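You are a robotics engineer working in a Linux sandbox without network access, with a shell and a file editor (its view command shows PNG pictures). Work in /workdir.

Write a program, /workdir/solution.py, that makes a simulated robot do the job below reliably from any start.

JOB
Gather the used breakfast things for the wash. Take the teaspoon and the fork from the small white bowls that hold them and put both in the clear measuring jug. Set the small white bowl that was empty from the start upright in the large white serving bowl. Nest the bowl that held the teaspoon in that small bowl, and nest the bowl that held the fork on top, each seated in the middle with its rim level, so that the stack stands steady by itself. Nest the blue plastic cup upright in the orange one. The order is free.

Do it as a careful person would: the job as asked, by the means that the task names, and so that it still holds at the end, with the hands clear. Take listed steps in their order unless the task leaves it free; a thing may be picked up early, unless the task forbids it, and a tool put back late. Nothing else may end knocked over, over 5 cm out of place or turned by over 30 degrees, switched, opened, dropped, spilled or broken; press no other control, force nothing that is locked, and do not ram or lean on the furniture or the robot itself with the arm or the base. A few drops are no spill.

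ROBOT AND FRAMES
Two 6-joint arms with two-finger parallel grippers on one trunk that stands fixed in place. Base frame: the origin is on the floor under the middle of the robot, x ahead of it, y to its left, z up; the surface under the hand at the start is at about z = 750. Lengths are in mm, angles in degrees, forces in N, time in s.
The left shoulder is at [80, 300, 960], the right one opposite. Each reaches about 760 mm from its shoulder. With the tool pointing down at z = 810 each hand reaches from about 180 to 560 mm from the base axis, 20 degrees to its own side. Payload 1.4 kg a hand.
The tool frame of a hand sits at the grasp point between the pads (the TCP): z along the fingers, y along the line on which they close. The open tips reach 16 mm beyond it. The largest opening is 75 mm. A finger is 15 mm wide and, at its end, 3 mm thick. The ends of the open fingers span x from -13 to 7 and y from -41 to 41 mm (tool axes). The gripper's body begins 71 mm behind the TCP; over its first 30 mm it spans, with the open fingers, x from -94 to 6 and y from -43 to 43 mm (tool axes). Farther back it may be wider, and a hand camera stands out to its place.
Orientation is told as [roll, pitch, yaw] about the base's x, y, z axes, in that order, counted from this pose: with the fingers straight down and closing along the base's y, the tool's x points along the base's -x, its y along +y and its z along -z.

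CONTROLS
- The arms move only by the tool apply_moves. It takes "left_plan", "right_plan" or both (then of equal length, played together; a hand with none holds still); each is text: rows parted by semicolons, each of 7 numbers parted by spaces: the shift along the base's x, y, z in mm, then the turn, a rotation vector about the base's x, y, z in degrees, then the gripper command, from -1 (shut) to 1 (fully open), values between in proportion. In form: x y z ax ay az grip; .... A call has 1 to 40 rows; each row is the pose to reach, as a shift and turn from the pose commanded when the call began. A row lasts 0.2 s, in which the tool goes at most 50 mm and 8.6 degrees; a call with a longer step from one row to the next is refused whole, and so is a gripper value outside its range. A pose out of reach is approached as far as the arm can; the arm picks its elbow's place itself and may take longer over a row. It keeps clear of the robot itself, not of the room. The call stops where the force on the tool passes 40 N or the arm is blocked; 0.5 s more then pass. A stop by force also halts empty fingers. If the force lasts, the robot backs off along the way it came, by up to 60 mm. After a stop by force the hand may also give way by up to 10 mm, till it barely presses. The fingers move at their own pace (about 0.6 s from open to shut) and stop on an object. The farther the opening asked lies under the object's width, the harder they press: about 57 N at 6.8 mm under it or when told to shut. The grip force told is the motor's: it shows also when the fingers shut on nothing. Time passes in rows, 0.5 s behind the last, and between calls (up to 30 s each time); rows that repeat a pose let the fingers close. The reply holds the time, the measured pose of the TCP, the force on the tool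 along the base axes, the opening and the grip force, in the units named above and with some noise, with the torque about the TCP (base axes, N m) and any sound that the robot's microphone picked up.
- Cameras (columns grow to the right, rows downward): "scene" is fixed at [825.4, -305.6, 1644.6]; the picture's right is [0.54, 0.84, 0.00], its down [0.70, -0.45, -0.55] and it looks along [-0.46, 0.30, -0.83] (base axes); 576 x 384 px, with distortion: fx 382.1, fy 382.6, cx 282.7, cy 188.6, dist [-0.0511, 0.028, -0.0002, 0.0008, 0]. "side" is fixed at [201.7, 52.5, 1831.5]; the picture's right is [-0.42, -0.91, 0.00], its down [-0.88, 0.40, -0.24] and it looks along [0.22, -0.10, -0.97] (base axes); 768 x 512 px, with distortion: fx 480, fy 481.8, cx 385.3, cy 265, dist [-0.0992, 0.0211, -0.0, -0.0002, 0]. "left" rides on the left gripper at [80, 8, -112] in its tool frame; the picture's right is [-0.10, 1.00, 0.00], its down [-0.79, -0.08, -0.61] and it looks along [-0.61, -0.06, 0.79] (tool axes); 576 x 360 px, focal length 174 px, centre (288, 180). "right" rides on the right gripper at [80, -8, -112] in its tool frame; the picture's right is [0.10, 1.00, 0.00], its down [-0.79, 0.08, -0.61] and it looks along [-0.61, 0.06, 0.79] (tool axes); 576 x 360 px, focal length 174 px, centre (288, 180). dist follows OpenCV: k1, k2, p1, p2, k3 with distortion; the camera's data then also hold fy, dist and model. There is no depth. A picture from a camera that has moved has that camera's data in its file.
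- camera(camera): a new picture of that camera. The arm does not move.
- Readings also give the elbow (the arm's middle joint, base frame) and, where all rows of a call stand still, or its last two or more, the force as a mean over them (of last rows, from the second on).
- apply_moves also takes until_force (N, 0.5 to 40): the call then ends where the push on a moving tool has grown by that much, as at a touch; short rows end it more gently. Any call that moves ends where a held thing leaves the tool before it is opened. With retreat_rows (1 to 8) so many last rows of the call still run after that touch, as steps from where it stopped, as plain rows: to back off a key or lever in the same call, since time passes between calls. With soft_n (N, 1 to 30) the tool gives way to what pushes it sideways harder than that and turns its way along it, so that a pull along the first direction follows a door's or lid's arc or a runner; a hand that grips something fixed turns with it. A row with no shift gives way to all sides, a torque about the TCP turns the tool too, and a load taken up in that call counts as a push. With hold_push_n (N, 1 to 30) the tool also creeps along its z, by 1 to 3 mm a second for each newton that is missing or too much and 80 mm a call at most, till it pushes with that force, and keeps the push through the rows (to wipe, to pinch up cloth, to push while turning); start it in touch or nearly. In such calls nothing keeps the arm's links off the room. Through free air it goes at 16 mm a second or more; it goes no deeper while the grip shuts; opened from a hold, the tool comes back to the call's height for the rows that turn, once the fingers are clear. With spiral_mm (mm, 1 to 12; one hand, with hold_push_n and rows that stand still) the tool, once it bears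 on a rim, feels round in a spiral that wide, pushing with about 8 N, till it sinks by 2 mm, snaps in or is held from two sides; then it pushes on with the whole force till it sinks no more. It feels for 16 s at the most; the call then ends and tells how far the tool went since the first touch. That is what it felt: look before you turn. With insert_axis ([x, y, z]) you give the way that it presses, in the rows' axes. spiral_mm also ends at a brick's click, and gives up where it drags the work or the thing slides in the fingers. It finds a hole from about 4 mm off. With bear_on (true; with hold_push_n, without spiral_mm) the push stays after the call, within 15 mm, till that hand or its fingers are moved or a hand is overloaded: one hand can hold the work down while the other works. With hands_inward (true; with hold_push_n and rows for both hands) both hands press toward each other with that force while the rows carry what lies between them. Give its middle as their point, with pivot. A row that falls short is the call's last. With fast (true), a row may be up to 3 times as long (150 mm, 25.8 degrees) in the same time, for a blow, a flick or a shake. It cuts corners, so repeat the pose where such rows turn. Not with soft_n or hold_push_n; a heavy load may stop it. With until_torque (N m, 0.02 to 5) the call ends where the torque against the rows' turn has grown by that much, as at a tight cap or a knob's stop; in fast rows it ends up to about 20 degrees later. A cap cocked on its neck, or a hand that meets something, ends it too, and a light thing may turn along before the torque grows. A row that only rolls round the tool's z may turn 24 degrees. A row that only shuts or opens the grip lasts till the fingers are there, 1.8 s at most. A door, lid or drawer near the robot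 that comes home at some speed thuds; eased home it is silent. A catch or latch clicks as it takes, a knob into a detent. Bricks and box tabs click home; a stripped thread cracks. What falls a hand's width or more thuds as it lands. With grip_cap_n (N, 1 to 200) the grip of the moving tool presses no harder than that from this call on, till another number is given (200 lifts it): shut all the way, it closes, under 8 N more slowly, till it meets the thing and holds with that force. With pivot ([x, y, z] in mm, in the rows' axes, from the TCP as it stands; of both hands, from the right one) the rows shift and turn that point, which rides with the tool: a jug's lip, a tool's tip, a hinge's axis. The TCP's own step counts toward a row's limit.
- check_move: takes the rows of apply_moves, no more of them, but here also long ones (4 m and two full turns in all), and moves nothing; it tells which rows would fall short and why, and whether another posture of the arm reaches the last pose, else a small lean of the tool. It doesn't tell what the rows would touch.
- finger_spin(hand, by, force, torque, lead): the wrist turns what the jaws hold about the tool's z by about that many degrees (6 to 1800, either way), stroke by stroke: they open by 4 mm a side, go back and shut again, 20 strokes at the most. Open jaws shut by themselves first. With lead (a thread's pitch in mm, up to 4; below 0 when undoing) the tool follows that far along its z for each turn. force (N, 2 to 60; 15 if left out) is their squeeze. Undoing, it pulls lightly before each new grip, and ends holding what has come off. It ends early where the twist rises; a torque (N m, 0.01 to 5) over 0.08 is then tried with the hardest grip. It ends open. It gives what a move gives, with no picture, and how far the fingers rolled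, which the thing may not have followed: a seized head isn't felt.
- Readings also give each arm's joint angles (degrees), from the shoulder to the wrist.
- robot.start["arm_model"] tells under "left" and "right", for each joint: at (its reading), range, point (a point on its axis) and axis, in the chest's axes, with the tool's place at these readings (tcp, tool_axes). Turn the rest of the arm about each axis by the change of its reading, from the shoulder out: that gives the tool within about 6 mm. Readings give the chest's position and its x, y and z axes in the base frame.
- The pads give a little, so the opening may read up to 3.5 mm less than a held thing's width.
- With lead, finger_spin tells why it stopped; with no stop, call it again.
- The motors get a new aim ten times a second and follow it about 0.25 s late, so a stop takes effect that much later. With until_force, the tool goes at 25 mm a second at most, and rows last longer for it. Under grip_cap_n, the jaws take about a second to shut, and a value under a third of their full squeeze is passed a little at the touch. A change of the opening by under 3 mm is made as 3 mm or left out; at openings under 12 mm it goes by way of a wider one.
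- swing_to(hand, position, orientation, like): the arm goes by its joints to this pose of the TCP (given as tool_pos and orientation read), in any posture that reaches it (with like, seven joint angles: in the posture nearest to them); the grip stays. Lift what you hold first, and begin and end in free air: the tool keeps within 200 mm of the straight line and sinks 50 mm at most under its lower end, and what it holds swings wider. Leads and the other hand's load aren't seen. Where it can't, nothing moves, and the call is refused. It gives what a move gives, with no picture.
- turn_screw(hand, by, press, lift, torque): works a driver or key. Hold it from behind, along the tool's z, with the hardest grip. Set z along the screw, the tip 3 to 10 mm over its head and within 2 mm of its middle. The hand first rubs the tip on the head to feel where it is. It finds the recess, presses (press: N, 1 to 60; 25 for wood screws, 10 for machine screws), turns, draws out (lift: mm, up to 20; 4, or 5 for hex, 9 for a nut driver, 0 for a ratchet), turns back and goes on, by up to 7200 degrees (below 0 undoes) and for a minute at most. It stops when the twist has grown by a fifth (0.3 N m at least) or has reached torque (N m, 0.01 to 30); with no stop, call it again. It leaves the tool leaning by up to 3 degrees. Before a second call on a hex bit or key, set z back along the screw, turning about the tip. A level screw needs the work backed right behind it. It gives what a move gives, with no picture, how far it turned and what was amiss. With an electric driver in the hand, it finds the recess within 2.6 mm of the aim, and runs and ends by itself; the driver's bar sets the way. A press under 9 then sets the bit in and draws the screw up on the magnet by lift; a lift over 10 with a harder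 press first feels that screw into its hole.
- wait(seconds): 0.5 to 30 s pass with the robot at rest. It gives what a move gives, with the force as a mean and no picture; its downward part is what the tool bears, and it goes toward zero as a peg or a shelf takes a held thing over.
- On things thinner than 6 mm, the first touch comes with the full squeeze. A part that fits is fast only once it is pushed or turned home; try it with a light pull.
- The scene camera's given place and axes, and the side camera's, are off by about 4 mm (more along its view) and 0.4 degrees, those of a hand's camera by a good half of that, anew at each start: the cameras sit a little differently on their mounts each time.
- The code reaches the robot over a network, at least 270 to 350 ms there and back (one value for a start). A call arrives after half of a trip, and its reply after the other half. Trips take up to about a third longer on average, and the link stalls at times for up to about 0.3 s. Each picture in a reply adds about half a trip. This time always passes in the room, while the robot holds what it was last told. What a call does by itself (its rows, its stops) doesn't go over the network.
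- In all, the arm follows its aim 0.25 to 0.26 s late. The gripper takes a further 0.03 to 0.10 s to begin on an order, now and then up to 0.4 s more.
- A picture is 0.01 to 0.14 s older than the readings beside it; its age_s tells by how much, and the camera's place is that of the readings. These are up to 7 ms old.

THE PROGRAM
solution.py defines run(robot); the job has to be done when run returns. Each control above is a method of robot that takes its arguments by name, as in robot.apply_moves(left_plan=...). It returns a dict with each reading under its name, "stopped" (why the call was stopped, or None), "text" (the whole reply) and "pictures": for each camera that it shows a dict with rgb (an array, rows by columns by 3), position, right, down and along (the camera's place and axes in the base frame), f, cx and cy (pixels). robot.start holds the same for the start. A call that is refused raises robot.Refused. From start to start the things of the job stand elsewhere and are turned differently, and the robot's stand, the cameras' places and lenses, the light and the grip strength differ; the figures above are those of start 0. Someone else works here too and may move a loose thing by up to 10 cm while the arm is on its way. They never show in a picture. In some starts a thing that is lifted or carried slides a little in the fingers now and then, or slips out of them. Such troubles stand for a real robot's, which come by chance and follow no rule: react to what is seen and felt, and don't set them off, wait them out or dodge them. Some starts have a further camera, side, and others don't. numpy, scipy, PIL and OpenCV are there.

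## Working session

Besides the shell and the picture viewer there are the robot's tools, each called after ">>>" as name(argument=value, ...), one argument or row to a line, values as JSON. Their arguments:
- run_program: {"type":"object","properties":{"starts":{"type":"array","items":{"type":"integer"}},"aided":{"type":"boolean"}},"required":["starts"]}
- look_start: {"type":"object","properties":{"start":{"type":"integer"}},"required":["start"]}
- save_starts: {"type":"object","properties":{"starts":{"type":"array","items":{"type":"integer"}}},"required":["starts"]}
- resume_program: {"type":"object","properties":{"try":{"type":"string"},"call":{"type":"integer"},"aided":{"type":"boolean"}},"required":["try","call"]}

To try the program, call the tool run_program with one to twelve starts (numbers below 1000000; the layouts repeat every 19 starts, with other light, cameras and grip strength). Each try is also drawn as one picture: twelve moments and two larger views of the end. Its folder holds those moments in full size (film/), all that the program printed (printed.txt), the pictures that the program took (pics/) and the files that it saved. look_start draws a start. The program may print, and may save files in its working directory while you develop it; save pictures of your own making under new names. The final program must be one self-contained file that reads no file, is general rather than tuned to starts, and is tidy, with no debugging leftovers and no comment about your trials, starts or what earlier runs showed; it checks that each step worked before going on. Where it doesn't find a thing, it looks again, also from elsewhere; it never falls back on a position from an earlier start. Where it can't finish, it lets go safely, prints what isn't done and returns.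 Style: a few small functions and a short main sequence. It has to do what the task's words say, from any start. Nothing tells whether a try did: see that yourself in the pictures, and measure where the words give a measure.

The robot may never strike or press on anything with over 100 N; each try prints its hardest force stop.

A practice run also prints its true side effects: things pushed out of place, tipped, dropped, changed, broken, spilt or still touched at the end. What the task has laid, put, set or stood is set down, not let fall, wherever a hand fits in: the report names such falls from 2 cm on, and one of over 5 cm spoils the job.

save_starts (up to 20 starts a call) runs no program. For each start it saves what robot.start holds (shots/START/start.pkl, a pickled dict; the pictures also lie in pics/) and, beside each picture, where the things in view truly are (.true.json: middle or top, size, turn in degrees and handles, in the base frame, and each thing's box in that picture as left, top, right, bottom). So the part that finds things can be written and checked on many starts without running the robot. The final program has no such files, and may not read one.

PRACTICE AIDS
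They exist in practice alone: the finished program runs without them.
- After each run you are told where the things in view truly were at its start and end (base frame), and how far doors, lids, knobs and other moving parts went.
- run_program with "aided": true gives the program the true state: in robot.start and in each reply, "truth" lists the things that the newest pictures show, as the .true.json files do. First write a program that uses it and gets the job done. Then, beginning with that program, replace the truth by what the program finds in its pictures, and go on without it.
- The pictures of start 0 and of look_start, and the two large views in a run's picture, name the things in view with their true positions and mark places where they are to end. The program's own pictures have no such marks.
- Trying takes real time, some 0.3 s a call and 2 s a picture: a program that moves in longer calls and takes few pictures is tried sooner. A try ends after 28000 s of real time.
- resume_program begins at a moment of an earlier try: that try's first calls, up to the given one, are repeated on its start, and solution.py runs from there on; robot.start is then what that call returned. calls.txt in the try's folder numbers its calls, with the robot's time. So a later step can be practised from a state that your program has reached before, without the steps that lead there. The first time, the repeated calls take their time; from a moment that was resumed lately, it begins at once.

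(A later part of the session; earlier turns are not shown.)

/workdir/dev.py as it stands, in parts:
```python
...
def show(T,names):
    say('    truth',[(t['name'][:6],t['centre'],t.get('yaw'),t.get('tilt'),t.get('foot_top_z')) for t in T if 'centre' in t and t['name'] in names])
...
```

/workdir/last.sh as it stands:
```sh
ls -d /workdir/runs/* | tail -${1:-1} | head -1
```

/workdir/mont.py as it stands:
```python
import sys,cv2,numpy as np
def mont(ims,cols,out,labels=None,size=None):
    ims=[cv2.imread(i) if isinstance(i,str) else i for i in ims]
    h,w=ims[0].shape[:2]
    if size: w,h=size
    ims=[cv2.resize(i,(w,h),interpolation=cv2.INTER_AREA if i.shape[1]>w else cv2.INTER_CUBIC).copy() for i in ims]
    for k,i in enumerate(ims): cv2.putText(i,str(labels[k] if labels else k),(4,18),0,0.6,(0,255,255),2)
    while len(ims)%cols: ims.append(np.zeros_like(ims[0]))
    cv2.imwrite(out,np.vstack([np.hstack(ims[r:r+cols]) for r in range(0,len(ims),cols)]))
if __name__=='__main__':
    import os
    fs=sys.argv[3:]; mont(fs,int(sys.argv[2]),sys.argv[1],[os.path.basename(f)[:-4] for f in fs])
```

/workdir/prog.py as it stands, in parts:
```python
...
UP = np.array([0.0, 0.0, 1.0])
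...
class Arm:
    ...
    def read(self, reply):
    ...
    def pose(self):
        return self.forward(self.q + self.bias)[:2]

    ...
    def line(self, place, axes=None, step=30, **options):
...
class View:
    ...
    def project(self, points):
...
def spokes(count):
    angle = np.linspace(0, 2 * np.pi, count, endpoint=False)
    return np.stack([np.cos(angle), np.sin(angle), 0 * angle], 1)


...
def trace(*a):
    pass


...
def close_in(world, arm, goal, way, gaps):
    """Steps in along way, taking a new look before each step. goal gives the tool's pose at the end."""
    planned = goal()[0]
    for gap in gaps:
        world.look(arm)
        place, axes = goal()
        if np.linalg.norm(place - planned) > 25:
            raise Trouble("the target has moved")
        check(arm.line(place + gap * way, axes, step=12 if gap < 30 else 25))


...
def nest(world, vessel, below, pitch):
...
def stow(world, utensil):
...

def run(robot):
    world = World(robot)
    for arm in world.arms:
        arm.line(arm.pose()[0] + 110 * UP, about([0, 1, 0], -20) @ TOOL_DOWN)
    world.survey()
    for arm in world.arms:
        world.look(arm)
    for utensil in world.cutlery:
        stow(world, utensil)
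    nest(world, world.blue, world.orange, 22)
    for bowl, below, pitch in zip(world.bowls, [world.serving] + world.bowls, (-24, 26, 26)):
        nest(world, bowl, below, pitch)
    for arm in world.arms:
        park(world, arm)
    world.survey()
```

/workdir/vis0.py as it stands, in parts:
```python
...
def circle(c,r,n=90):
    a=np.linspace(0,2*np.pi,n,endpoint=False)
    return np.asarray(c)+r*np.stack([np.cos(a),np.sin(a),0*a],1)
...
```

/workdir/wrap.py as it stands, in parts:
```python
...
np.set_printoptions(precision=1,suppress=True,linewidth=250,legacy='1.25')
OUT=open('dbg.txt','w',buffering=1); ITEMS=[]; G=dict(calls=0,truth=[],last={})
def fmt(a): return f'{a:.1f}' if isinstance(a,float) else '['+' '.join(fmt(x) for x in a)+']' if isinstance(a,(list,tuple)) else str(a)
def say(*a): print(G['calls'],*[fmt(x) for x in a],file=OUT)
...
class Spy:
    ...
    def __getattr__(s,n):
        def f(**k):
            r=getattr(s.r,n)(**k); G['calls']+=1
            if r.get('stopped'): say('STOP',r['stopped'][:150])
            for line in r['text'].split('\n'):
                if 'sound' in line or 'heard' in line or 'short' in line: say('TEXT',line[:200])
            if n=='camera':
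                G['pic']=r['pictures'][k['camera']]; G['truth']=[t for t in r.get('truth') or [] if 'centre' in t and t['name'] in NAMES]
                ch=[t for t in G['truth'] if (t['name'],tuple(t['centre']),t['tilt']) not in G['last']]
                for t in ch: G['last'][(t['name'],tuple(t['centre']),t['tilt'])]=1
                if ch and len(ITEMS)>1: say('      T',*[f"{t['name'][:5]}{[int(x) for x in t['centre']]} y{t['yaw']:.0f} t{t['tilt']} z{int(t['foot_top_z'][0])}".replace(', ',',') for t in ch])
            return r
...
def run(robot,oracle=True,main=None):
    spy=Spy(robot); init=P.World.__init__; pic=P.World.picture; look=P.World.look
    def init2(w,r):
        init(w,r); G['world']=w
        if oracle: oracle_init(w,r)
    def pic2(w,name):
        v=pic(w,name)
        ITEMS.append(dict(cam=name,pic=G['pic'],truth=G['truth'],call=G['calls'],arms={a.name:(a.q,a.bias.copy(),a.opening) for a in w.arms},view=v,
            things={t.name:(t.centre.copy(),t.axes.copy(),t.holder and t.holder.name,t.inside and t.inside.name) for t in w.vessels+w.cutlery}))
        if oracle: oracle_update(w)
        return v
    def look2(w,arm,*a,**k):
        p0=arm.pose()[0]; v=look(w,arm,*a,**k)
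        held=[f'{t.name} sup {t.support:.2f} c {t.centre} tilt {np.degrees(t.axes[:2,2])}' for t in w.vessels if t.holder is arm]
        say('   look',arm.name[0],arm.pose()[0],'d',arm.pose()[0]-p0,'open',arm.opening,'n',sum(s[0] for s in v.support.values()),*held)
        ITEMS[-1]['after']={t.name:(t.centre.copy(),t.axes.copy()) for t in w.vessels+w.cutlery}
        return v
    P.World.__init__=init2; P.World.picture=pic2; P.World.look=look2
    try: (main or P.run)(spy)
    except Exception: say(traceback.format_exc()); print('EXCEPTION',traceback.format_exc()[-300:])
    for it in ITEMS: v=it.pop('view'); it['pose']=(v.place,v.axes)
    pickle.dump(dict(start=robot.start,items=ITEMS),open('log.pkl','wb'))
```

```bash
cd /workdir && cat $(sh last.sh)/dbg.txt | cut -c1-220
```

```text
5    look l [399.5 297.2 990.4] d [ 1.6 -0.9 -2.7] open 74.9 n 510
6    look r [ 397.8 -298.6  991.5] d [-0.3  3.2 -2.1] open 74.9 n 572
6 plan teaspoon left 38.0 0.0 [70 0 20.0 0 8.7 29.3]
6 travel [0 0 0] 127.9 0.0
7 travel [0 0 0] 62.6 0.0
9    look l [379.3  79.  897. ] d [ 2.6  3.3 -1.6] open 24.5 n 181
11    look l [380.5  88.2 860. ] d [-0.9 -1.6  0.3] open 24.5 n 154
13    look l [381.3  86.7 834. ] d [ 1.1  1.4 -0.2] open 24.5 n 105
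15    look l [378.1  73.6 817.8] d [ 0.  -0.  -0.2] open 24.5 n 99
15 at [-1.9 -2.5  0.4]
18       T teasp[374,29,871] y-90 t8 z861
18    look l [374.   73.8 875.4] d [-0.9 -0.3 -0.1] open 7.9 n 154
18 travel [-50   0  80] 33.0 0.0
20 TEXT left hand out of reach, approached as far as the arm can: row 1 (row 1: the arm can't take that pose from this posture; short by 18.0 mm and 5.0 degrees)
21       T teasp[520,-28,1013] y175 t63 z946
21    look l [ 537.2  -29.  1053.4] d [-2.  -0.6 -1.3] open 7.9 n 246
23       T teasp[570,-36,960] y146 t70 z891
23    look l [ 577.7  -41.9 1002.7] d [-0.1  1.2  0.1] open 7.9 n 227
25       T teasp[564,-32,886] y144 t70 z818
25    look l [571.7 -37.3 930.4] d [-0.   0.   0.1] open 7.9 n 261
27 STOP stopped in row 4 (left hand): the force on the tool changed by as much as was asked; the commanded pose now lies on the row's line, as far along as th
28       T teasp[557,-27,841] y144 t70 z772
28    look l [563.9 -33.3 884. ] d [ 0.2  0.  -0.3] open 7.9 n 258
28 down [-0.5 -0.4 13.2]
32       T teasp[564,-30,805] y147 t48 z748
32    look l [531.1 -11.7 987.7] d [-0.4 -1.6  0.1] open 22.0 n 270
32 plan fork right 48.6 10.0 [70 40 20.0 20 24.2 24.4]
32 travel [0 0 0] 82.2 0.0
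33 travel [0 0 0] 52.6 0.0
35    look r [ 397.2 -134.6  903.5] d [ 2.2 -4.3 -2.1] open 24.5 n 236
37    look r [ 392.6 -113.9  876. ] d [ 0.4 -0.7 -0.1] open 24.5 n 159
39    look r [ 394.7 -123.   849. ] d [-0.6  1.5  0.4] open 24.5 n 123
41    look r [ 399.1 -131.4  831.1] d [ 0.1 -0.2  0.2] open 24.5 n 102
41 at [ 0.6  0.5 -0.2]
44       T fork[401,-183,885] y-92 t0 z874
44    look r [ 396.8 -134.7  887.5] d [-0.6  0.8 -0.8] open 9.0 n 182
44 travel [-50   0  80] 34.2 0.0
46       T fork[575,-5,1015] y-117 t70 z919
46    look r [ 577.6    8.4 1056.5] d [ 2.1 -3.1 -2.7] open 9.0 n 166
48       T fork[579,-5,975] y-119 t70 z880
48    look r [ 582.1    8.4 1020.4] d [0.1 0.8 0.1] open 9.0 n 173
50       T fork[568,-14,915] y-118 t70 z819
50    look r [569.3  -0.  957.8] d [-0.3  1.  -0. ] open 9.0 n 197
52 STOP stopped in row 3 (right hand): the force on the tool changed by as much as was asked; the commanded pose now lies on the row's line, as far along as t
53       T teasp[566,-22,806] y157 t50 z747 fork[571,-21,877] y-115 t71 z780
53    look r [571.2  -6.2 919.3] d [ 0.6 -0.4  1.1] open 9.0 n 215
53 down [-0.2  1.  27. ]
57       T teasp[567,-17,807] y163 t55 z745 fork[566,-20,835] y-123 t61 z745
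57    look r [ 540.9  -35.3 1019.6] d [-0.7  1.3 -1.1] open 22.0 n 221
57 plan blue cup right 50.7 11 11 [40 -1 32.0 32.0]
57 travel [0 0 0] 68.5 0.0
59    look r [ 519.2 -263.6  964.3] d [-2.2  0.8  3.9] open 32.0 n 395
61    look r [ 491.6 -271.4  888.6] d [-0.   0.3 -0.4] open 32.0 n 409
63    look r [ 503.5 -270.8  854.9] d [ 0.3 -2.3 -0.1] open 32.0 n 296
65    look r [ 522.2 -265.1  848.5] d [-0.2 -1.  -0.3] open 32.0 n 271
65 at [ 0.7 -0.4  0.3]
68       T plast[538,-297,834] y135 t2 z783
68    look r [ 522.1 -264.9  882.6] d [-0.4  1.2 -0.4] open 4.0 n 180 blue cup sup 0.95 c [ 539.8 -298.3  883.3] tilt [1.3 1.5]
69 travel [ 0  0 80] 38.4 0.0
71       T plast[664,-255,932] y136 t1 z881
71    look r [ 647.9 -222.6  981. ] d [ 1.6 -1.2  0.1] open 4.0 n 110 blue cup sup 0.96 c [ 667.5 -256.5  981.7] tilt [-1.3 -0.3]
73       T plast[658,-251,901] y135 t2 z850
73    look r [ 643.5 -219.   950.7] d [-0.  -0.2 -1. ] open 4.0 n 119 blue cup sup 0.97 c [ 664.7 -253.1  949.4] tilt [ 1.  -0.1]
75       T plast[659,-251,895] y135 t1 z844
75    look r [ 643.  -219.5  943.8] d [ 0.1 -0.6 -0.3] open 4.0 n 122 blue cup sup 0.97 c [ 664.9 -253.9  943.2] tilt [-1.3 -0.2]
77       T plast[652,-249,866] y135 t1 z815 plast[654,-251,801] y88 t3 z749
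77    look r [ 636.5 -220.   914.9] d [-0.3 -1.3  1. ] open 4.0 n 80 blue cup sup 0.97 c [ 658.9 -254.1  913.9] tilt [-0.2 -0.1]
79       T plast[655,-250,845] y135 t1 z794 plast[655,-249,800] y86 t0 z750
79    look r [ 638.4 -221.3  892.5] d [-0.  -1.6 -0.3] open 4.0 n 73 blue cup sup 0.93 c [ 661.1 -255.9  891.9] tilt [-0.6 -0.1]
80 STOP stopped in row 2 (right hand): the force on the tool changed by as much as was asked; the commanded pose now lies on the row's line, as far along as t
81       T plast[655,-249,800] y86 t1 z750
81    look r [ 638.6 -221.7  892. ] d [-0.1 -0.6 -0.5] open 4.0 n 69 blue cup sup 0.97 c [ 661.2 -256.2  891.4] tilt [-0.5  0. ]
81 down [ 0.4 -2.6 20.2]
85       T plast[654,-249,844] y135 t0 z794 plast[654,-249,800] y86 t0 z750
85    look r [ 622.4 -225.   972. ] d [0.7 1.9 3.6] open 15.1 n 139
85 end 0.9 [-1.6  0.3 45.6] [-0.7  0. ]
85 plan empty bowl left 43.7 23 23 [10 1 20.2 26.8]
85 travel [0 0 0] 65.9 0.0
86 travel [0 0 0] 86.1 0.0
88    look l [328.8 182.7 920.1] d [ 0.1 -1.  -0.9] open 31.7 n 303
90    look l [321.3 177.6 858.1] d [ 0.7 -0.2 -0.5] open 31.7 n 257
92    look l [323.3 181.9 829.9] d [ 0.  -1.3 -0.2] open 31.7 n 230
94    look l [329.4 184.4 814.4] d [-0.  -0.1 -0.1] open 31.7 n 211
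94 at [-0.4  0.  -0.6]
97       T cerea[367,242,814] y-90 t3 z777
97    look l [319.4 188.  846.1] d [-0.5  0.1 -0.5] open 4.7 n 154 empty bowl sup 0.79 c [369.1 240.6 847.4] tilt [ 3.2 -0.7]
98 travel [ 0  0 40] 37.9 0.0
100       T cerea[598,246,905] y-90 t2 z868
100    look l [548.5 192.9 937.6] d [-1.7  0.5  2.8] open 4.7 n 172 empty bowl sup 0.52 c [595.5 246.1 941. ] tilt [-0.4  3. ]
102       T cerea[603,252,888] y-90 t0 z853
102    look l [553.9 197.3 918.9] d [ 0.3  1.6 -0.2] open 4.7 n 152 empty bowl sup 0.49 c [601.3 249.9 924.6] tilt [0.2 0.7]
104       T cerea[599,255,818] y-90 t2 z781
104    look l [550.2 200.9 849. ] d [ 0.3  1.3 -0.7] open 4.7 n 139 empty bowl sup 0.40 c [598.  250.3 854.1] tilt [ 1.9 -1.4]
106       T cerea[600,254,799] y-90 t1 z764
106    look l [550.3 200.9 829.1] d [-0.3 -0.6 -0.4] open 4.7 n 117 empty bowl sup 0.44 c [599.  250.8 834.4] tilt [-0.1 -0.8]
107 STOP stopped in row 3 (left hand): the force on the tool changed by as much as was asked; the commanded pose now lies on the row's line, as far along as th
108       T cerea[596,252,792] y-90 t1 z757
108    look l [546.8 198.4 823.7] d [0.7 0.5 1.2] open 4.7 n 117 empty bowl sup 0.38 c [593.8 249.1 828.5] tilt [ 2.7 -1.6]
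108 down [-6.2 -1.7  4.2]
112       T cerea[596,252,792] y-90 t0 z758
112    look l [541.2 201.3 908.6] d [-0.   1.8  0.4] open 14.8 n 190
112 end 0.9 [ -4.3   1.5 -22.9] [0.3 0. ]
112 plan teaspoon's bowl left 48.9 12 12 [10 -1 20.2 32.0]
112 travel [0 0 0] 41.5 0.0
114    look l [342.6  95.4 921.5] d [ 1.7  1.4 -1.2] open 31.7 n 279
116    look l [325.8  96.4 863.5] d [-0.3 -1.3  0.1] open 31.7 n 259
118    look l [332.   96.5 831.4] d [-0.2  0.6  0.1] open 31.7 n 227
120    look l [336.5  95.1 814.9] d [-0.4 -0.   0.2] open 31.7 n 213
120 at [-2.5  1.1 -0.2]
123       T cerea[361,46,803] y-90 t5 z760
123    look l [324.1 105.3 841.4] d [-0.6  0.5 -0.9] open 2.9 n 119 teaspoon's bowl sup 1.00 c [361.   44.8 836.9] tilt [ 3.9 -3.8]
124 travel [-100    0  130] 40.5 0.0
126       T cerea[598,246,883] y-89 t1 z847
126    look l [557.8 308.  914.8] d [ 0.2 -2.1  2.7] open 2.9 n 43 teaspoon's bowl sup 0.90 c [595.8 248.  917.1] tilt [-0.3  0.6]
128       T cerea[599,251,871] y-90 t1 z836
128    look l [559.3 313.5 903.4] d [-0.3 -0.2  0.1] open 2.9 n 42 teaspoon's bowl sup 0.84 c [596.5 252.7 905.2] tilt [-0.6  0.2]
130       T cerea[596,251,858] y-90 t1 z822
130    look l [556.6 313.1 890.8] d [-0.   0.2  0.3] open 2.9 n 42 teaspoon's bowl sup 0.76 c [593.6 252.5 892.2] tilt [0.3 0.3]
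132       T cerea[597,251,837] y-90 t1 z801
132    look l [556.8 313.4 868.9] d [-0.7  0.2 -0.4] open 2.9 n 55 teaspoon's bowl sup 0.78 c [592.9 254.2 872.4] tilt [ 0.3 -0.5]
133 STOP stopped in row 2 (left hand): the force on the tool changed by as much as was asked; the commanded pose now lies on the row's line, as far along as th
134       T cerea[590,257,826] y-89 t2 z789
134    look l [550.4 317.5 861.3] d [-0.   0.4 -0.3] open 2.9 n 62 teaspoon's bowl sup 1.00 c [588.1 257.3 859.7] tilt [ 2.3 -1.2]
134 down [-7.5  3.9 10.4]
138       T cerea[594,254,817] y-91 t0 z783
138    look l [547.8 317.2 956.8] d [ 0.1 -1.2  0.8] open 15.1 n 69
138 end 1.0 [-4.   3.  24.4] [ 0.2 -0.8]
138 plan fork's bowl left 48.9 12 12 [10 -1 20.2 32.0]
138 travel [0 0 0] 34.3 0.0
140    look l [ 364.  -117.3  915.5] d [ 1.9 -1.6 -4.7] open 32.0 n 238
142    look l [ 348.4 -111.3  852.6] d [ 1.5  1.2 -0.2] open 32.0 n 193
144    look l [ 354.  -118.7  840.2] d [0.2 0.3 0.8] open 32.0 n 200
146    look l [ 356.  -120.8  814.6] d [-1.6 -1.2 -0.1] open 32.0 n 173
146 at [-3.3 -2.1 -0.5]
149       T cerea[387,-161,787] y-91 t5 z743
149    look l [ 346.9 -105.8  825. ] d [-0.9  0.5 -1.2] open 3.2 n 101 fork's bowl sup 1.00 c [ 385.6 -164.3  820.4] tilt [ 3.3 -4.8]
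150 travel [-100    0   80] 34.2 0.0
152       T cerea[593,248,925] y-90 t3 z886
152    look l [552.  307.4 953.7] d [-0.  -1.5  5.5] open 3.2 n 50 fork's bowl sup 0.90 c [591.7 249.3 959. ] tilt [0.5 2.5]
154       T cerea[590,252,884] y-91 t2 z846
154    look l [550.4 311.9 914.7] d [-0.4  0.1 -0.8] open 3.2 n 46 fork's bowl sup 0.80 c [589.5 252.7 917.6] tilt [1.2 1.2]
156       T cerea[591,256,881] y-90 t1 z846
156    look l [550.2 315.5 913.1] d [-0.3  0.6  0.4] open 3.2 n 45 fork's bowl sup 0.80 c [590.  256.3 915.3] tilt [ 0.2 -0. ]
158       T cerea[593,256,861] y-90 t1 z826
158    look l [552.  315.7 892. ] d [-0.  -0.2 -0. ] open 3.2 n 44 fork's bowl sup 0.91 c [591.7 256.5 894.7] tilt [-0.4 -0.1]
159 STOP stopped in row 4 (left hand): the force on the tool changed by as much as was asked; the commanded pose now lies on the row's line, as far along as th
160       T cerea[595,253,792] y-90 t0 z758 cerea[592,256,817] y-90 t0 z783 cerea[588,259,845] y-90 t1 z809
160    look l [547.1 317.8 878.2] d [0.3 0.4 0.2] open 3.2 n 54 fork's bowl sup 0.78 c [586.9 258.8 879. ] tilt [ 1.  -1.1]
160 down [-4.   2.8  4.3]
164       T cerea[593,256,817] y-90 t0 z783 cerea[589,258,841] y-90 t0 z807
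164    look l [545.3 319.1 978.7] d [ 0.3 -0.9  0.8] open 15.1 n 73
164 end 0.9 [-3.6  2.1 24.1] [-0.1 -0.9]
164 travel [0 0 0] 88.6 0.0
```

View /workdir/runs/012_start3/film.png

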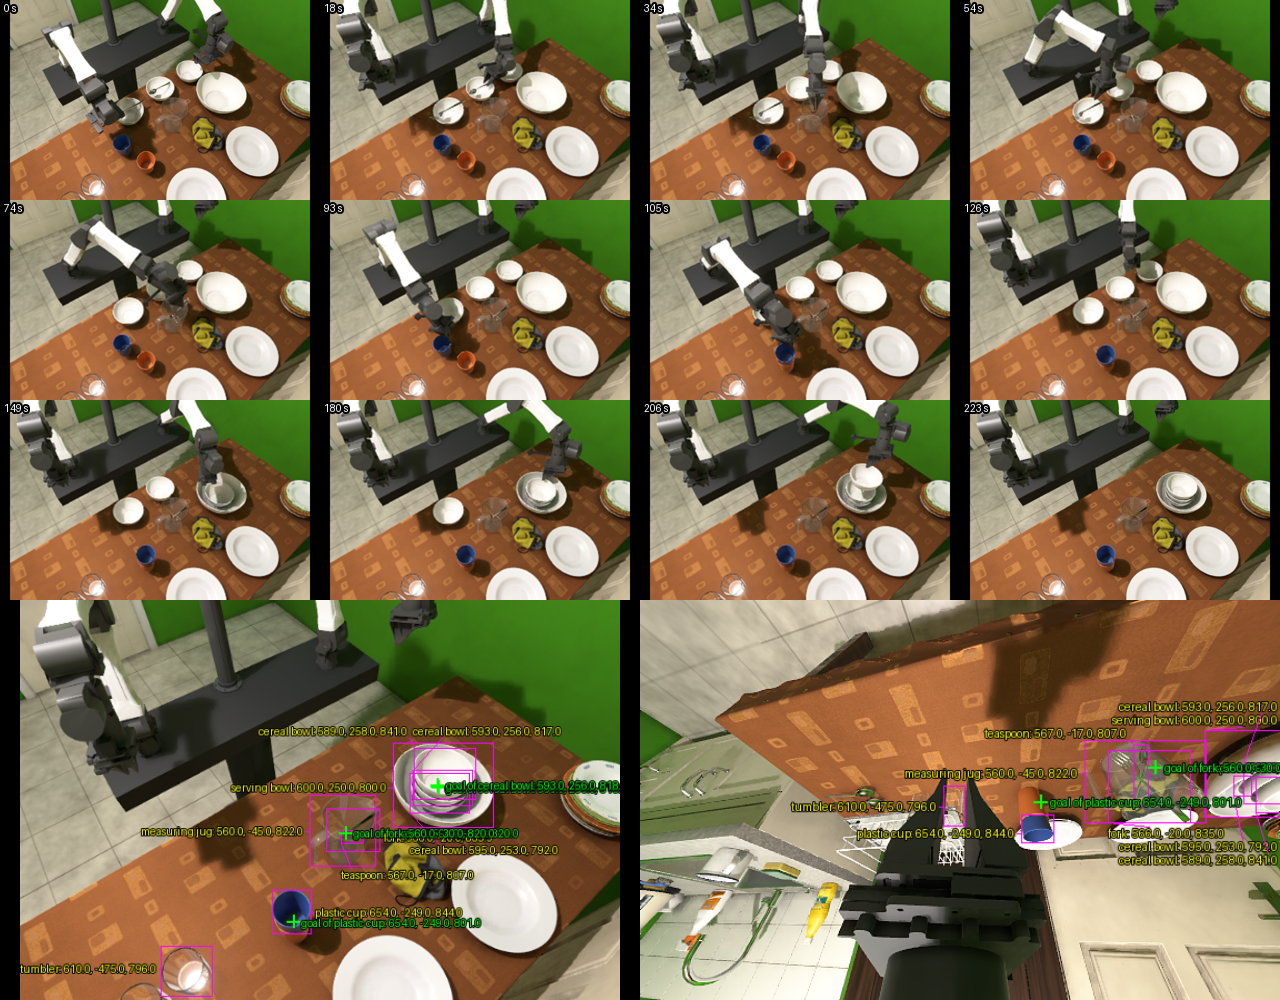

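```bash
cd /workdir
python3 - <<'E'
import re
s=open('prog.py').read()
s=s.replace('''    for utensil in world.cutlery:
        stow(world, utensil)
    nest(world, world.blue, world.orange, 22)
    for bowl, below, pitch in zip(world.bowls, [world.serving] + world.bowls, (-24, 26, 26)):
        nest(world, bowl, below, pitch)
''','''    for utensil in world.cutlery:
        attempt(world, stow, utensil)
    attempt(world, nest, world.blue, world.orange, 44)
    for bowl, below, pitch in zip(world.bowls, [world.serving] + world.bowls, (-24, 25, 25)):
        attempt(world, nest, bowl, below, pitch)
''')
s=s.replace('''def run(robot):''','''def attempt(world, step, *things):
    for _ in range(3):
        try:
            return step(world, *things)
        except Trouble as trouble:
            trace("TROUBLE", trouble)
            if things[0].holder:
                raise
            for arm in world.arms:
                if arm.pose()[0][2] < 950:
                    arm.line(arm.pose()[0] + 80 * UP)


def run(robot):''')
s=s.replace("if np.linalg.norm(place - planned) > 25:","if np.linalg.norm(place - planned) > 25 and not any(t.holder for t in world.vessels + world.cutlery):")
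open('prog.py','w').write(s)
s=open('wrap.py').read()
s=s.replace("ITEMS=[];","ITEMS=[]; MOVES=[];")
s=s.replace("            if r.get('stopped'): say(","            if n=='apply_moves': MOVES.append((G['calls'],k,{a:b for a,b in r.items() if a not in('pictures','truth')}))\n            if r.get('stopped'): say(")
s=s.replace("items=ITEMS)","items=ITEMS,moves=MOVES)")
open('wrap.py','w').write(s)
E
```

```text
(no output)
```

>>> run_program(
  starts=[0,1,2,4,5,6],
  aided=true,
)

```text
start 0: the program ran to its end; ended at 206 s after 166 calls; force stops 0; side effects: none; picture: runs/013_start0/film.png
truly, at the start (base frame, mm): teaspoon middle [330.0, 29.0, 814.0], turned -90.0 degrees; measuring jug middle [510.0, -45.0, 822.0], turned -90.0 degrees; fork middle [350.0, -180.0, 828.0], turned -90.0 degrees; cereal bowl middle [330.0, 240.0, 784.0], turned -90.0 degrees; serving bowl middle [550.0, 250.0, 800.0], turned -90.0 degrees; cereal bowl middle [330.0, 30.0, 784.0], turned -90.0 degrees; cereal bowl top [330.0, 240.0, 758.0], turned -90.0 degrees; cereal bowl middle [350.0, -180.0, 784.0], turned -90.0 degrees; bowl top [330.0, 30.0, 758.0], turned -90.0 degrees; plastic cup middle [485.0, -213.0, 800.0], turned -89.0 degrees; plastic beaker top [586.0, -235.0, 754.0], turned 167.0 degrees; plastic cup middle [586.0, -235.0, 800.0], turned 167.0 degrees; tumbler middle [560.0, -475.0, 796.0], turned -90.0 degrees; tumbler middle [572.0, -568.0, 796.0], turned -90.0 degrees; microfibre cloth middle [665.0, 64.0, 768.0], its own corners [[556.0, 96.0, 755.0], [665.0, 60.0, 753.0], [713.0, 23.0, 753.0], [667.0, 60.0, 791.0]], 31% lying open; hanging loop middle [704.0, -4.0, 753.0]
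truly, at the end (base frame, mm): teaspoon middle [495.0, -1.0, 902.0], turned -150.0 degrees; measuring jug middle [510.0, -45.0, 822.0], turned -91.0 degrees; fork middle [515.0, -19.0, 836.0], turned -134.0 degrees; cereal bowl middle [549.0, 252.0, 792.0], turned -92.0 degrees; serving bowl middle [550.0, 250.0, 800.0], turned -90.0 degrees; cereal bowl middle [547.0, 258.0, 820.0], turned -97.0 degrees; cereal bowl middle [542.0, 259.0, 848.0], turned -88.0 degrees; bowl top [547.0, 261.0, 794.0], turned -97.0 degrees; plastic cup middle [576.0, -231.0, 844.0], turned -92.0 degrees; plastic beaker top [575.0, -231.0, 754.0], turned 167.0 degrees; tumbler middle [560.0, -475.0, 796.0], turned -90.0 degrees; plastic cup middle [575.0, -231.0, 800.0], turned 167.0 degrees; tumbler middle [572.0, -568.0, 796.0], turned -90.0 degrees

start 1: the program ran to its end; ended at 204 s after 167 calls; force stops 0; side effects: plastic beaker tipped; plastic beaker was pushed out of place; picture: runs/013_start1/film.png
truly, at the start (base frame, mm): teaspoon middle [480.0, 29.0, 814.0], turned -90.0 degrees; measuring jug middle [681.0, -96.0, 822.0], turned -8.0 degrees; fork middle [500.0, -180.0, 828.0], turned -90.0 degrees; cereal bowl middle [480.0, 240.0, 784.0], turned -90.0 degrees; serving bowl middle [700.0, 250.0, 800.0], turned -90.0 degrees; cereal bowl middle [480.0, 30.0, 784.0], turned -90.0 degrees; cereal bowl top [480.0, 240.0, 758.0], turned -90.0 degrees; cereal bowl middle [500.0, -180.0, 784.0], turned -90.0 degrees; bowl top [480.0, 30.0, 758.0], turned -90.0 degrees; plastic cup middle [737.0, -335.0, 800.0], turned 75.0 degrees; plastic beaker top [709.0, -233.0, 754.0], turned 94.0 degrees; plastic cup middle [709.0, -233.0, 800.0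], turned 94.0 degrees; tumbler middle [710.0, -475.0, 796.0], turned -90.0 degrees; tumbler middle [722.0, -568.0, 796.0], turned -90.0 degrees
truly, at the end (base frame, mm): teaspoon middle [673.0, -100.0, 806.0], turned -154.0 degrees; measuring jug middle [682.0, -96.0, 822.0], turned -7.0 degrees; fork middle [677.0, -99.0, 835.0], turned 149.0 degrees; cereal bowl middle [691.0, 250.0, 792.0], turned -92.0 degrees; serving bowl middle [700.0, 250.0, 800.0], turned -90.0 degrees; cereal bowl middle [691.0, 253.0, 817.0], turned -69.0 degrees; cereal bowl top [691.0, 250.0, 766.0], turned -92.0 degrees; cereal bowl middle [687.0, 254.0, 841.0], turned -69.0 degrees; bowl top [691.0, 253.0, 791.0], turned -69.0 degrees; plastic cup middle [707.0, -243.0, 800.0], turned 74.0 degrees; plastic beaker top [726.0, -208.0, 779.0], turned 152.0 degrees

start 2: the program ran to its end; ended at 213 s after 165 calls; force stops 0; side effects: none; picture: runs/013_start2/film.png
truly, at the start (base frame, mm): teaspoon middle [380.0, 29.0, 814.0], turned -90.0 degrees; measuring jug middle [578.0, -59.0, 822.0], turned 95.0 degrees; fork middle [400.0, -180.0, 828.0], turned -90.0 degrees; cereal bowl middle [380.0, 240.0, 784.0], turned -90.0 degrees; serving bowl middle [600.0, 250.0, 800.0], turned -90.0 degrees; cereal bowl middle [380.0, 30.0, 784.0], turned -90.0 degrees; cereal bowl top [380.0, 240.0, 758.0], turned -90.0 degrees; cereal bowl middle [400.0, -180.0, 784.0], turned -90.0 degrees; bowl top [380.0, 30.0, 758.0], turned -90.0 degrees; plastic cup middle [591.0, -304.0, 800.0], turned 90.0 degrees; plastic beaker top [645.0, -205.0, 754.0], turned -168.0 degrees; plastic cup middle [645.0, -205.0, 800.0], turned -168.0 degrees; tumbler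 middle [610.0, -475.0, 796.0], turned -90.0 degrees; tumbler middle [622.0, -568.0, 796.0], turned -90.0 degrees; microfibre cloth middle [715.0, 64.0, 768.0], its own corners [[606.0, 96.0, 755.0], [715.0, 60.0, 753.0], [763.0, 23.0, 753.0], [717.0, 60.0, 791.0]], 31% lying open
truly, at the end (base frame, mm): teaspoon middle [580.0, -65.0, 806.0], turned -163.0 degrees; measuring jug middle [578.0, -59.0, 822.0], turned 95.0 degrees; fork middle [591.0, -66.0, 836.0], turned -118.0 degrees; cereal bowl middle [597.0, 254.0, 792.0], turned -96.0 degrees; serving bowl middle [600.0, 250.0, 800.0], turned -90.0 degrees; cereal bowl middle [594.0, 256.0, 817.0], turned -88.0 degrees; cereal bowl top [597.0, 254.0, 766.0], turned -96.0 degrees; cereal bowl middle [591.0, 258.0, 841.0], turned -88.0 degrees; bowl top [594.0, 256.0, 791.0], turned -88.0 degrees; plastic cup middle [648.0, -204.0, 844.0], turned 87.0 degrees; plastic beaker top [648.0, -204.0, 754.0], turned -167.0 degrees; tumbler middle [610.0, -475.0, 796.0], turned -90.0 degrees

start 4: the program ran to its end; ended at 23 s after 17 calls; force stops 0; side effects: none; picture: runs/013_start4/film.png
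truly, at the start (base frame, mm): teaspoon middle [380.0, 29.0, 814.0], turned -90.0 degrees; measuring jug middle [560.0, -45.0, 822.0], turned -90.0 degrees; fork middle [400.0, -180.0, 828.0], turned -90.0 degrees; cereal bowl middle [380.0, 240.0, 784.0], turned -90.0 degrees; serving bowl middle [600.0, 250.0, 800.0], turned -90.0 degrees; cereal bowl middle [380.0, 30.0, 784.0], turned -90.0 degrees; cereal bowl top [380.0, 240.0, 758.0], turned -90.0 degrees; cereal bowl middle [400.0, -180.0, 784.0], turned -90.0 degrees; bowl top [380.0, 30.0, 758.0], turned -90.0 degrees; plastic cup middle [567.0, -257.0, 800.0], turned 34.0 degrees; plastic beaker top [670.0, -180.0, 754.0], turned -90.0 degrees; tumbler middle [610.0, -475.0, 796.0], turned -90.0 degrees; plastic cup middle [670.0, -180.0, 800.0], turned -90.0 degrees; tumbler middle [622.0, -568.0, 796.0], turned -90.0 degrees; microfibre cloth middle [715.0, 64.0, 768.0], its own corners [[606.0, 96.0, 755.0], [715.0, 60.0, 753.0], [763.0, 23.0, 753.0], [717.0, 60.0, 791.0]], 31% lying open
truly, at the end (base frame, mm): teaspoon middle [377.0, 66.0, 799.0], turned -92.0 degrees; measuring jug middle [560.0, -45.0, 822.0], turned -90.0 degrees; fork middle [400.0, -180.0, 828.0], turned -90.0 degrees; cereal bowl middle [380.0, 240.0, 784.0], turned -90.0 degrees; serving bowl middle [600.0, 250.0, 800.0], turned -90.0 degrees; cereal bowl middle [380.0, 31.0, 784.0], turned -89.0 degrees; cereal bowl top [380.0, 240.0, 758.0], turned -90.0 degrees; cereal bowl middle [400.0, -180.0, 784.0], turned -90.0 degrees; bowl top [380.0, 31.0, 758.0], turned -89.0 degrees; plastic cup middle [567.0, -257.0, 800.0], turned 34.0 degrees; plastic beaker top [670.0, -180.0, 754.0], turned -90.0 degrees; microfibre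 cloth middle [715.0, 64.0, 768.0], its own corners [[606.0, 96.0, 755.0], [715.0, 60.0, 753.0], [763.0, 23.0, 753.0], [717.0, 60.0, 791.0]], 31% lying open; plastic cup middle [670.0, -180.0, 800.0], turned -90.0 degrees; hanging loop middle [754.0, -4.0, 753.0]; tumbler middle [610.0, -475.0, 796.0], turned -90.0 degrees
EXCEPTION w
    check(arm.line(arm.pose()[0] + 70 * UP, step=15))
    ~~~~~^^^^^^^^^^^^^^^^^^^^^^^^^^^^^^^^^^^^^^^^^^^^
  File "/workdir/prog.py", line 420, in check
    raise Trouble(stopped)
prog.Trouble: stopped in row 5 (left hand): the held thing left the tool; the commanded pose is now the measured one

start 5: the program ran to its end; ended at 236 s after 173 calls; force stops 0; side effects: none; picture: runs/013_start5/film.png
truly, at the start (base frame, mm): teaspoon middle [430.0, 79.0, 814.0], turned -90.0 degrees; measuring jug middle [642.0, -40.0, 822.0], turned -2.0 degrees; fork middle [450.0, -130.0, 828.0], turned -90.0 degrees; cereal bowl middle [430.0, 290.0, 784.0], turned -90.0 degrees; serving bowl middle [650.0, 300.0, 800.0], turned -90.0 degrees; cereal bowl middle [430.0, 80.0, 784.0], turned -90.0 degrees; cereal bowl top [430.0, 290.0, 758.0], turned -90.0 degrees; cereal bowl middle [450.0, -130.0, 784.0], turned -90.0 degrees; bowl top [430.0, 80.0, 758.0], turned -90.0 degrees; plastic cup middle [581.0, -238.0, 800.0], turned -179.0 degrees; tumbler middle [660.0, -425.0, 796.0], turned -90.0 degrees; plastic cup middle [706.0, -166.0, 800.0], turned 70.0 degrees; tumbler middle [672.0, -518.0, 796.0], turned -90.0 degrees; microfibre cloth middle [765.0, 114.0, 768.0], its own corners [[656.0, 146.0, 755.0], [765.0, 110.0, 753.0], [813.0, 73.0, 753.0], [767.0, 110.0, 791.0]], 31% lying open
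truly, at the end (base frame, mm): teaspoon middle [632.0, -38.0, 805.0], turned 153.0 degrees; measuring jug middle [642.0, -40.0, 822.0], turned -2.0 degrees; fork middle [631.0, -29.0, 836.0], turned -123.0 degrees; cereal bowl middle [639.0, 301.0, 792.0], turned -89.0 degrees; serving bowl middle [650.0, 300.0, 800.0], turned -90.0 degrees; cereal bowl middle [635.0, 302.0, 817.0], turned -89.0 degrees; cereal bowl top [639.0, 301.0, 766.0], turned -89.0 degrees; cereal bowl middle [632.0, 305.0, 841.0], turned -91.0 degrees; bowl top [635.0, 302.0, 791.0], turned -89.0 degrees; plastic cup middle [710.0, -167.0, 844.0], turned -157.0 degrees; plastic beaker top [710.0, -167.0, 754.0], turned 68.0 degrees

start 6: the program ran to its end; ended at 219 s after 166 calls; force stops 0; side effects: none; picture: runs/013_start6/film.png
truly, at the start (base frame, mm): teaspoon middle [380.0, -71.0, 814.0], turned -90.0 degrees; measuring jug middle [560.0, -145.0, 822.0], turned -90.0 degrees; fork middle [400.0, -280.0, 828.0], turned -90.0 degrees; cereal bowl middle [380.0, 140.0, 784.0], turned -90.0 degrees; serving bowl middle [600.0, 150.0, 800.0], turned -90.0 degrees; cereal bowl middle [380.0, -70.0, 784.0], turned -90.0 degrees; cereal bowl top [380.0, 140.0, 758.0], turned -90.0 degrees; cereal bowl middle [400.0, -280.0, 784.0], turned -90.0 degrees; bowl top [380.0, -70.0, 758.0], turned -90.0 degrees; plastic cup middle [637.0, -448.0, 800.0], turned 8.0 degrees; plastic beaker top [670.0, -280.0, 754.0], turned -90.0 degrees; plastic cup middle [670.0, -280.0, 800.0], turned -90.0 degrees; tumbler middle [610.0, -575.0, 796.0], turned -90.0 degrees; hanging loop middle [754.0, -104.0, 753.0]; microfibre cloth middle [715.0, -36.0, 768.0],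 its own corners [[606.0, -4.0, 755.0], [715.0, -40.0, 753.0], [763.0, -77.0, 753.0], [717.0, -40.0, 791.0]], 31% lying open; tumbler middle [622.0, -668.0, 796.0], turned -90.0 degrees
truly, at the end (base frame, mm): teaspoon middle [556.0, -135.0, 814.0], turned -153.0 degrees; measuring jug middle [538.0, -150.0, 822.0], turned -94.0 degrees; fork middle [549.0, -130.0, 836.0], turned -162.0 degrees; cereal bowl middle [595.0, 155.0, 792.0], turned -87.0 degrees; serving bowl middle [600.0, 150.0, 800.0], turned -90.0 degrees; cereal bowl middle [592.0, 156.0, 817.0], turned -84.0 degrees; cereal bowl middle [588.0, 161.0, 844.0], turned -88.0 degrees; bowl top [592.0, 156.0, 791.0], turned -84.0 degrees; plastic cup middle [665.0, -440.0, 800.0], turned 26.0 degrees; plastic beaker top [670.0, -280.0, 754.0], turned -90.0 degrees
```

```bash
cd /workdir; echo S0; sed -n 3,36p runs/013_start0/dbg.txt | cut -c1-170; echo S1; sed -n '/plan blue/,/plan empty/p' runs/013_start1/dbg.txt | cut -c1-190; echo S4; head -20 runs/013_start4/dbg.txt | cut -c1-170; echo S6; grep -v look runs/013_start6/dbg.txt | sed -n '1,/plan empty/p' | cut -c1-170
```

```text
S0
6 plan teaspoon right 42.8 20.0 [80 0 30.0 0 15.3 27.5]
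6 travel [0 0 0] 129.6 0.0
7 travel [ 0  0 40] 36.8 0.0
9    look r [323.3  83.  909.7] d [-3.9  1.7  2.9] open 23.8 n 67
11    look r [315.3  84.5 859. ] d [0.2 0.1 0.2] open 23.8 n 69
13       T teasp[329,33,817] y-91 t4 z805 cerea[329,32,786] y-91 t4 z746
13    look r [316.8  88.3 850.1] d [-0.1  1.1 -0.1] open 23.8 n 60
15       T teasp[316,40,817] y-107 t46 z768 cerea[320,37,795] y-105 t24 z723
15 ORACLE moved teaspoon's bowl [-10.    6.4]
15    look r [331.3  80.4 817.5] d [-1.2  1.8  0.1] open 23.8 n 52
15 at [ 4.9 -4.   0.2]
18       T teasp[308,32,867] y-118 t63 z809 cerea[327,23,784] y-100 t0 z750
18 ORACLE moved teaspoon's bowl [  6.9 -14. ]
18    look r [327.9  65.6 856.1] d [ 0.5 -0.3  0. ] open 2.0 n 54
18 travel [-50   0  80] 33.1 0.0
20       T teasp[501,-32,1012] y-153 t88 z977
20    look r [ 540.7  -15.6 1041.5] d [ 0.3 -3.7 -3.4] open 1.7 n 88
22       T teasp[502,-28,971] y-155 t88 z936
22    look r [543.  -13.2 997.7] d [ 0.7 -1.4 -1.7] open 1.7 n 79
24       T teasp[498,-28,921] y-155 t86 z889
24    look r [539.8 -10.3 942.1] d [ 0.3  2.  -0.8] open 2.0 n 83
26 STOP stopped in row 3 (right hand): the force on the tool changed by as much as was asked; the commanded pose now lies on the row's line, as far along as t
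27       T teasp[504,-26,905] y-159 t85 z886
27    look r [550.1  -9.1 909.7] d [-0.   1.6 -0.7] open 1.7 n 83
27 down [23.6 11.  47.8]
31       T teasp[502,-18,902] y-159 t13 z891
31    look r [ 506.8  -32.4 1005.5] d [-0.3 -0.5  0.9] open 21.8 n 95
31 plan fork right 54.8 10.0 [65 0 5.0 0 23.2 31.7]
31 travel [0 0 0] 35.1 0.0
33    look r [ 347.1 -125.1  902.4] d [-4.5  3.5  3.7] open 24.8 n 351
35    look r [ 339.8 -117.3  870.6] d [-0.4 -0.2 -1.9] open 24.8 n 302
37    look r [ 345.5 -118.9  849.4] d [-0.4  1.1 -0.5] open 24.8 n 234
39    look r [ 348.3 -130.   832.9] d [-0.  -0.1 -0.3] open 24.8 n 195
39 at [-0.3  1.2  1.9]
S1
55 plan blue cup right -294.1 25 25 [50 1 -309.4 32.0]
55 travel [0 0 0] 65.9 0.0
57    look r [ 704.4 -359.1  951.7] d [1.4 7.9 3.3] open 31.9 n 166
59    look r [ 684.3 -357.7  865.2] d [ 1.7  1.3 -0.5] open 31.9 n 177
61    look r [ 704.7 -363.4  876.7] d [-0.3  0.7  2.1] open 31.9 n 181
63    look r [ 716.6 -367.1  847.3] d [-0.6 -0.8  0.1] open 31.9 n 148
63 at [0.4 0.9 1. ]
66       T plast[734,-336,831] y73 t1 z780
66    look r [ 712.9 -368.   878.8] d [-0.5 -0.  -0.7] open 4.5 n 72 blue cup sup 0.92 c [ 730.8 -337.8  881. ] tilt [ 1.4 -1.4]
67 travel [0 0 0] 13.9 0.0
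69       T plast[702,-243,898] y74 t4 z845 plast[714,-196,806] y97 t39 z740
69 ORACLE moved orange cup [-4.4 -9.3]
69    look r [ 685.7 -268.5  937.7] d [-0.4 -0.1 -2.6] open 4.5 n 11 blue cup sup 0.97 c [ 703.4 -237.1  941.5] tilt [7.6 3.8]
71       T plast[714,-240,930] y73 t6 z875
71    look r [ 688.1 -269.6  972. ] d [-0.2  0.9 -1.9] open 4.5 n 16 blue cup sup 0.86 c [ 705.2 -238.8  979.2] tilt [-2.9  1.5]
73       T plast[708,-243,902] y73 t5 z847
73    look r [ 684.5 -275.4  942.2] d [ 0.8 -1.   0.5] open 4.5 n 11 blue cup sup 0.89 c [ 702.1 -246.4  949.8] tilt [-1.1 -0.2]
75       T plast[706,-243,880] y73 t4 z827 plast[745,-166,783] y152 t85 z727
75    look r [ 683.4 -271.9  922.1] d [-0.2  1.7  0.3] open 4.5 n 16 blue cup sup 0.88 c [ 701.2 -243.5  928. ] tilt [ 0.4 -0.7]
77       T plast[708,-245,861] y73 t4 z807
77    look r [ 684.7 -272.3  903.2] d [0.3 0.5 1.1] open 4.5 n 14 blue cup sup 0.93 c [ 702.6 -243.9  909.4] tilt [-0.1 -0.6]
78 STOP stopped in row 8 (right hand): the force on the tool changed by as much as was asked; the commanded pose now lies on the row's line, as far along as t
79       T plast[706,-245,830] y73 t4 z777
79    look r [ 683.5 -273.5  874. ] d [ 0.5 -1.2  1.5] open 4.5 n 9 blue cup sup 0.93 c [ 701.4 -244.8  880.3] tilt [ 0.  -0.3]
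79 down [ -0.6  -1.7 -12.9]
83       T plast[707,-243,800] y74 t0 z750 plast[743,-165,782] y152 t86 z727
83    look r [ 659.1 -272.   944. ] d [-3.3 -3.9  0.1] open 14.6 n 101
83 end 0.4 [-0.2  1.4 33.4] [0.1 1. ]
83 plan empty bowl left 28.1 14 14 [30 -1 17.2 20.9]
S4
5    look l [395.4 301.2 987.9] d [-3.2 -1.2 -5.3] open 75.0 n 463
6    look r [ 396.2 -298.9  987.3] d [-1.4  0.2 -5.3] open 75.0 n 504
6 plan teaspoon left 38.4 0.0 [70 0 20.0 0 9.1 29.3]
6 travel [0 0 0] 128.2 0.0
7 travel [0 0 0] 62.6 0.0
9    look l [384.4  86.6 891.7] d [2.3 3.1 2. ] open 24.2 n 182
11    look l [381.9  85.4 864.6] d [-0.8 -2.3  0.5] open 24.2 n 161
13    look l [381.1  85.3 835.8] d [1.1 1.4 0.5] open 24.2 n 108
15       T teasp[380,29,814] y-90 t1 z807
15    look l [383.7  75.1 823.7] d [0.4 0.1 0.5] open 24.2 n 102
15 at [ 3.7 -1.   6.3]
17 STOP stopped in row 5 (left hand): the held thing left the tool; the commanded pose is now the measured one
17 TROUBLE stopped in row 5 (left hand): the held thing left the tool; the commanded pose is now the measured one
17 Traceback (most recent call last):
  File "/workdir/wrap.py", line 71, in run
    try: (main or P.run)(spy)
         ~~~~~~~~~~~~~~~^^^^^
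  File "/workdir/prog.py", line 576, in run
    attempt(world, stow, utensil)
    ~~~~~~~^^^^^^^^^^^^^^^^^^^^^^
S6
6 plan teaspoon right 48.1 10.0 [80 0 30.0 0 20.6 27.5]
6 travel [0 0 0] 130.4 0.0
7 travel [ 0  0 40] 40.5 0.0
13       T teasp[379,-69,816] y-90 t2 z806 cerea[380,-69,785] y-90 t2 z748
15       T teasp[370,-54,822] y-92 t16 z796 cerea[374,-61,792] y-91 t16 z731
15 ORACLE moved teaspoon's bowl [-6.6  9. ]
15 at [ 10.  -19.   -0.9]
18       T teasp[367,-58,872] y-93 t16 z846 cerea[383,-67,784] y-84 t0 z750
18 ORACLE moved teaspoon's bowl [ 9.1 -6. ]
18 travel [ 0  0 80] 33.7 0.0
20       T teasp[553,-135,1005] y-159 t51 z946
22       T teasp[561,-134,989] y-162 t52 z928
24       T teasp[550,-134,912] y-161 t52 z851 measu[556,-145,825] y-90 t3 z748
26 STOP stopped in row 7 (right hand): the force on the tool changed by as much as was asked; the commanded pose now lies on the row's line, as far along as t
27       T teasp[539,-137,832] y-160 t51 z773 measu[538,-151,823] y-93 t0 z750
27 ORACLE moved jug [-21.2  -6. ]
27 down [25.6  7.   1.7]
31       T teasp[544,-135,806] y-161 t50 z747 measu[539,-150,822] y-94 t0 z750
31 plan fork right 52.5 0.0 [90 0 15.0 0 28.7 23.8]
31 travel [-50   0   0] 35.3 0.0
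37       T fork[399,-280,828] y-90 t1 z815
39       T fork[398,-279,828] y-88 t1 z816
39 at [ 4.3 -2.1  1.1]
42       T fork[390,-277,888] y-90 t4 z875
42 travel [-50   0  80] 34.3 0.0
44       T fork[529,-136,1023] y-159 t80 z925
46       T fork[538,-133,963] y-160 t74 z866
48       T fork[538,-134,918] y-160 t77 z820
50 STOP stopped in row 5 (right hand): the force on the tool changed by as much as was asked; the commanded pose now lies on the row's line, as far along as t
51       T measu[538,-150,822] y-94 t0 z750 fork[528,-137,854] y-159 t76 z757
51 down [ 2.3  0.3 12.6]
55       T teasp[556,-135,814] y-153 t62 z748 fork[549,-130,836] y-162 t61 z745
55 plan blue cup right 49.6 25 25 [40 1 32.0 30.9]
55 travel [0 0 0] 53.8 0.0
61       T plast[646,-447,800] y13 t0 z750
61 ORACLE moved blue cup [ 8.8 -0.3]
63       T plast[665,-440,800] y26 t0 z750
63 ORACLE moved blue cup [18.9  6.9]
63 at [-19.9  -7.5  -4.9]
67 travel [-50   0  80] 37.7 0.0
78 STOP stopped in row 3 (right hand): the force on the tool changed by as much as was asked; the commanded pose now lies on the row's line, as far along as t
79 down [ 0.2 -1.6  6.5]
83 end 0.4 [-5.9  0.2 54.5] [-9.9  0.3]
83 plan empty bowl left 43.7 12 12 [10 -1 20.2 26.8]
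```

```bash
cd /workdir && cat > show.py <<'E'
# python3 show.py RUN out cols call call ...   : logged pictures with the model drawn in
import sys,pickle,cv2,numpy as np,prog as P
from mont import mont
def load(run): return pickle.load(open(f'/workdir/runs/{run}/log.pkl','rb'))
RAD={'serving bowl':123.2,'blue cup':36.2,'orange cup':36.2,'jug':59}
def draw(it,k=2,model=True):
    v=P.View(it['pic']); v.place,v.axes=it['pose']
    im=cv2.resize(np.ascontiguousarray(it['pic']['rgb'][...,::-1]),None,fx=k,fy=k,interpolation=cv2.INTER_CUBIC)
    for n,(c,ax,*r) in (it.get('after') or it['things']).items() if model else []:
        pts=c+np.linspace([-20,0,0],[115,0,0],12)@ax.T if n in('teaspoon','fork') else c+RAD.get(n,73.8)*P.spokes(36)@ax.T
        for p in (v.project(pts)+.5)*k-.5:
            if abs(p).max()<4000: cv2.circle(im,tuple(np.int32(p.round())),1,(255,0,255),-1)
    return im
if __name__=='__main__':
    L=load(sys.argv[1]); calls=[int(c) for c in sys.argv[4:]]; its=[it for it in L['items'] if it['call'] in calls]
    cols=int(sys.argv[3]); w=1728//cols
    mont([draw(i) for i in its],cols,sys.argv[2],[i['call'] for i in its],(w,w*360//576))
E
python3 show.py 013_start0 viz/a.png 2 6 9 11 13 15 18; python3 show.py 013_start6 viz/b.png 2 57 59 61 63
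```

```text
(no output)
```

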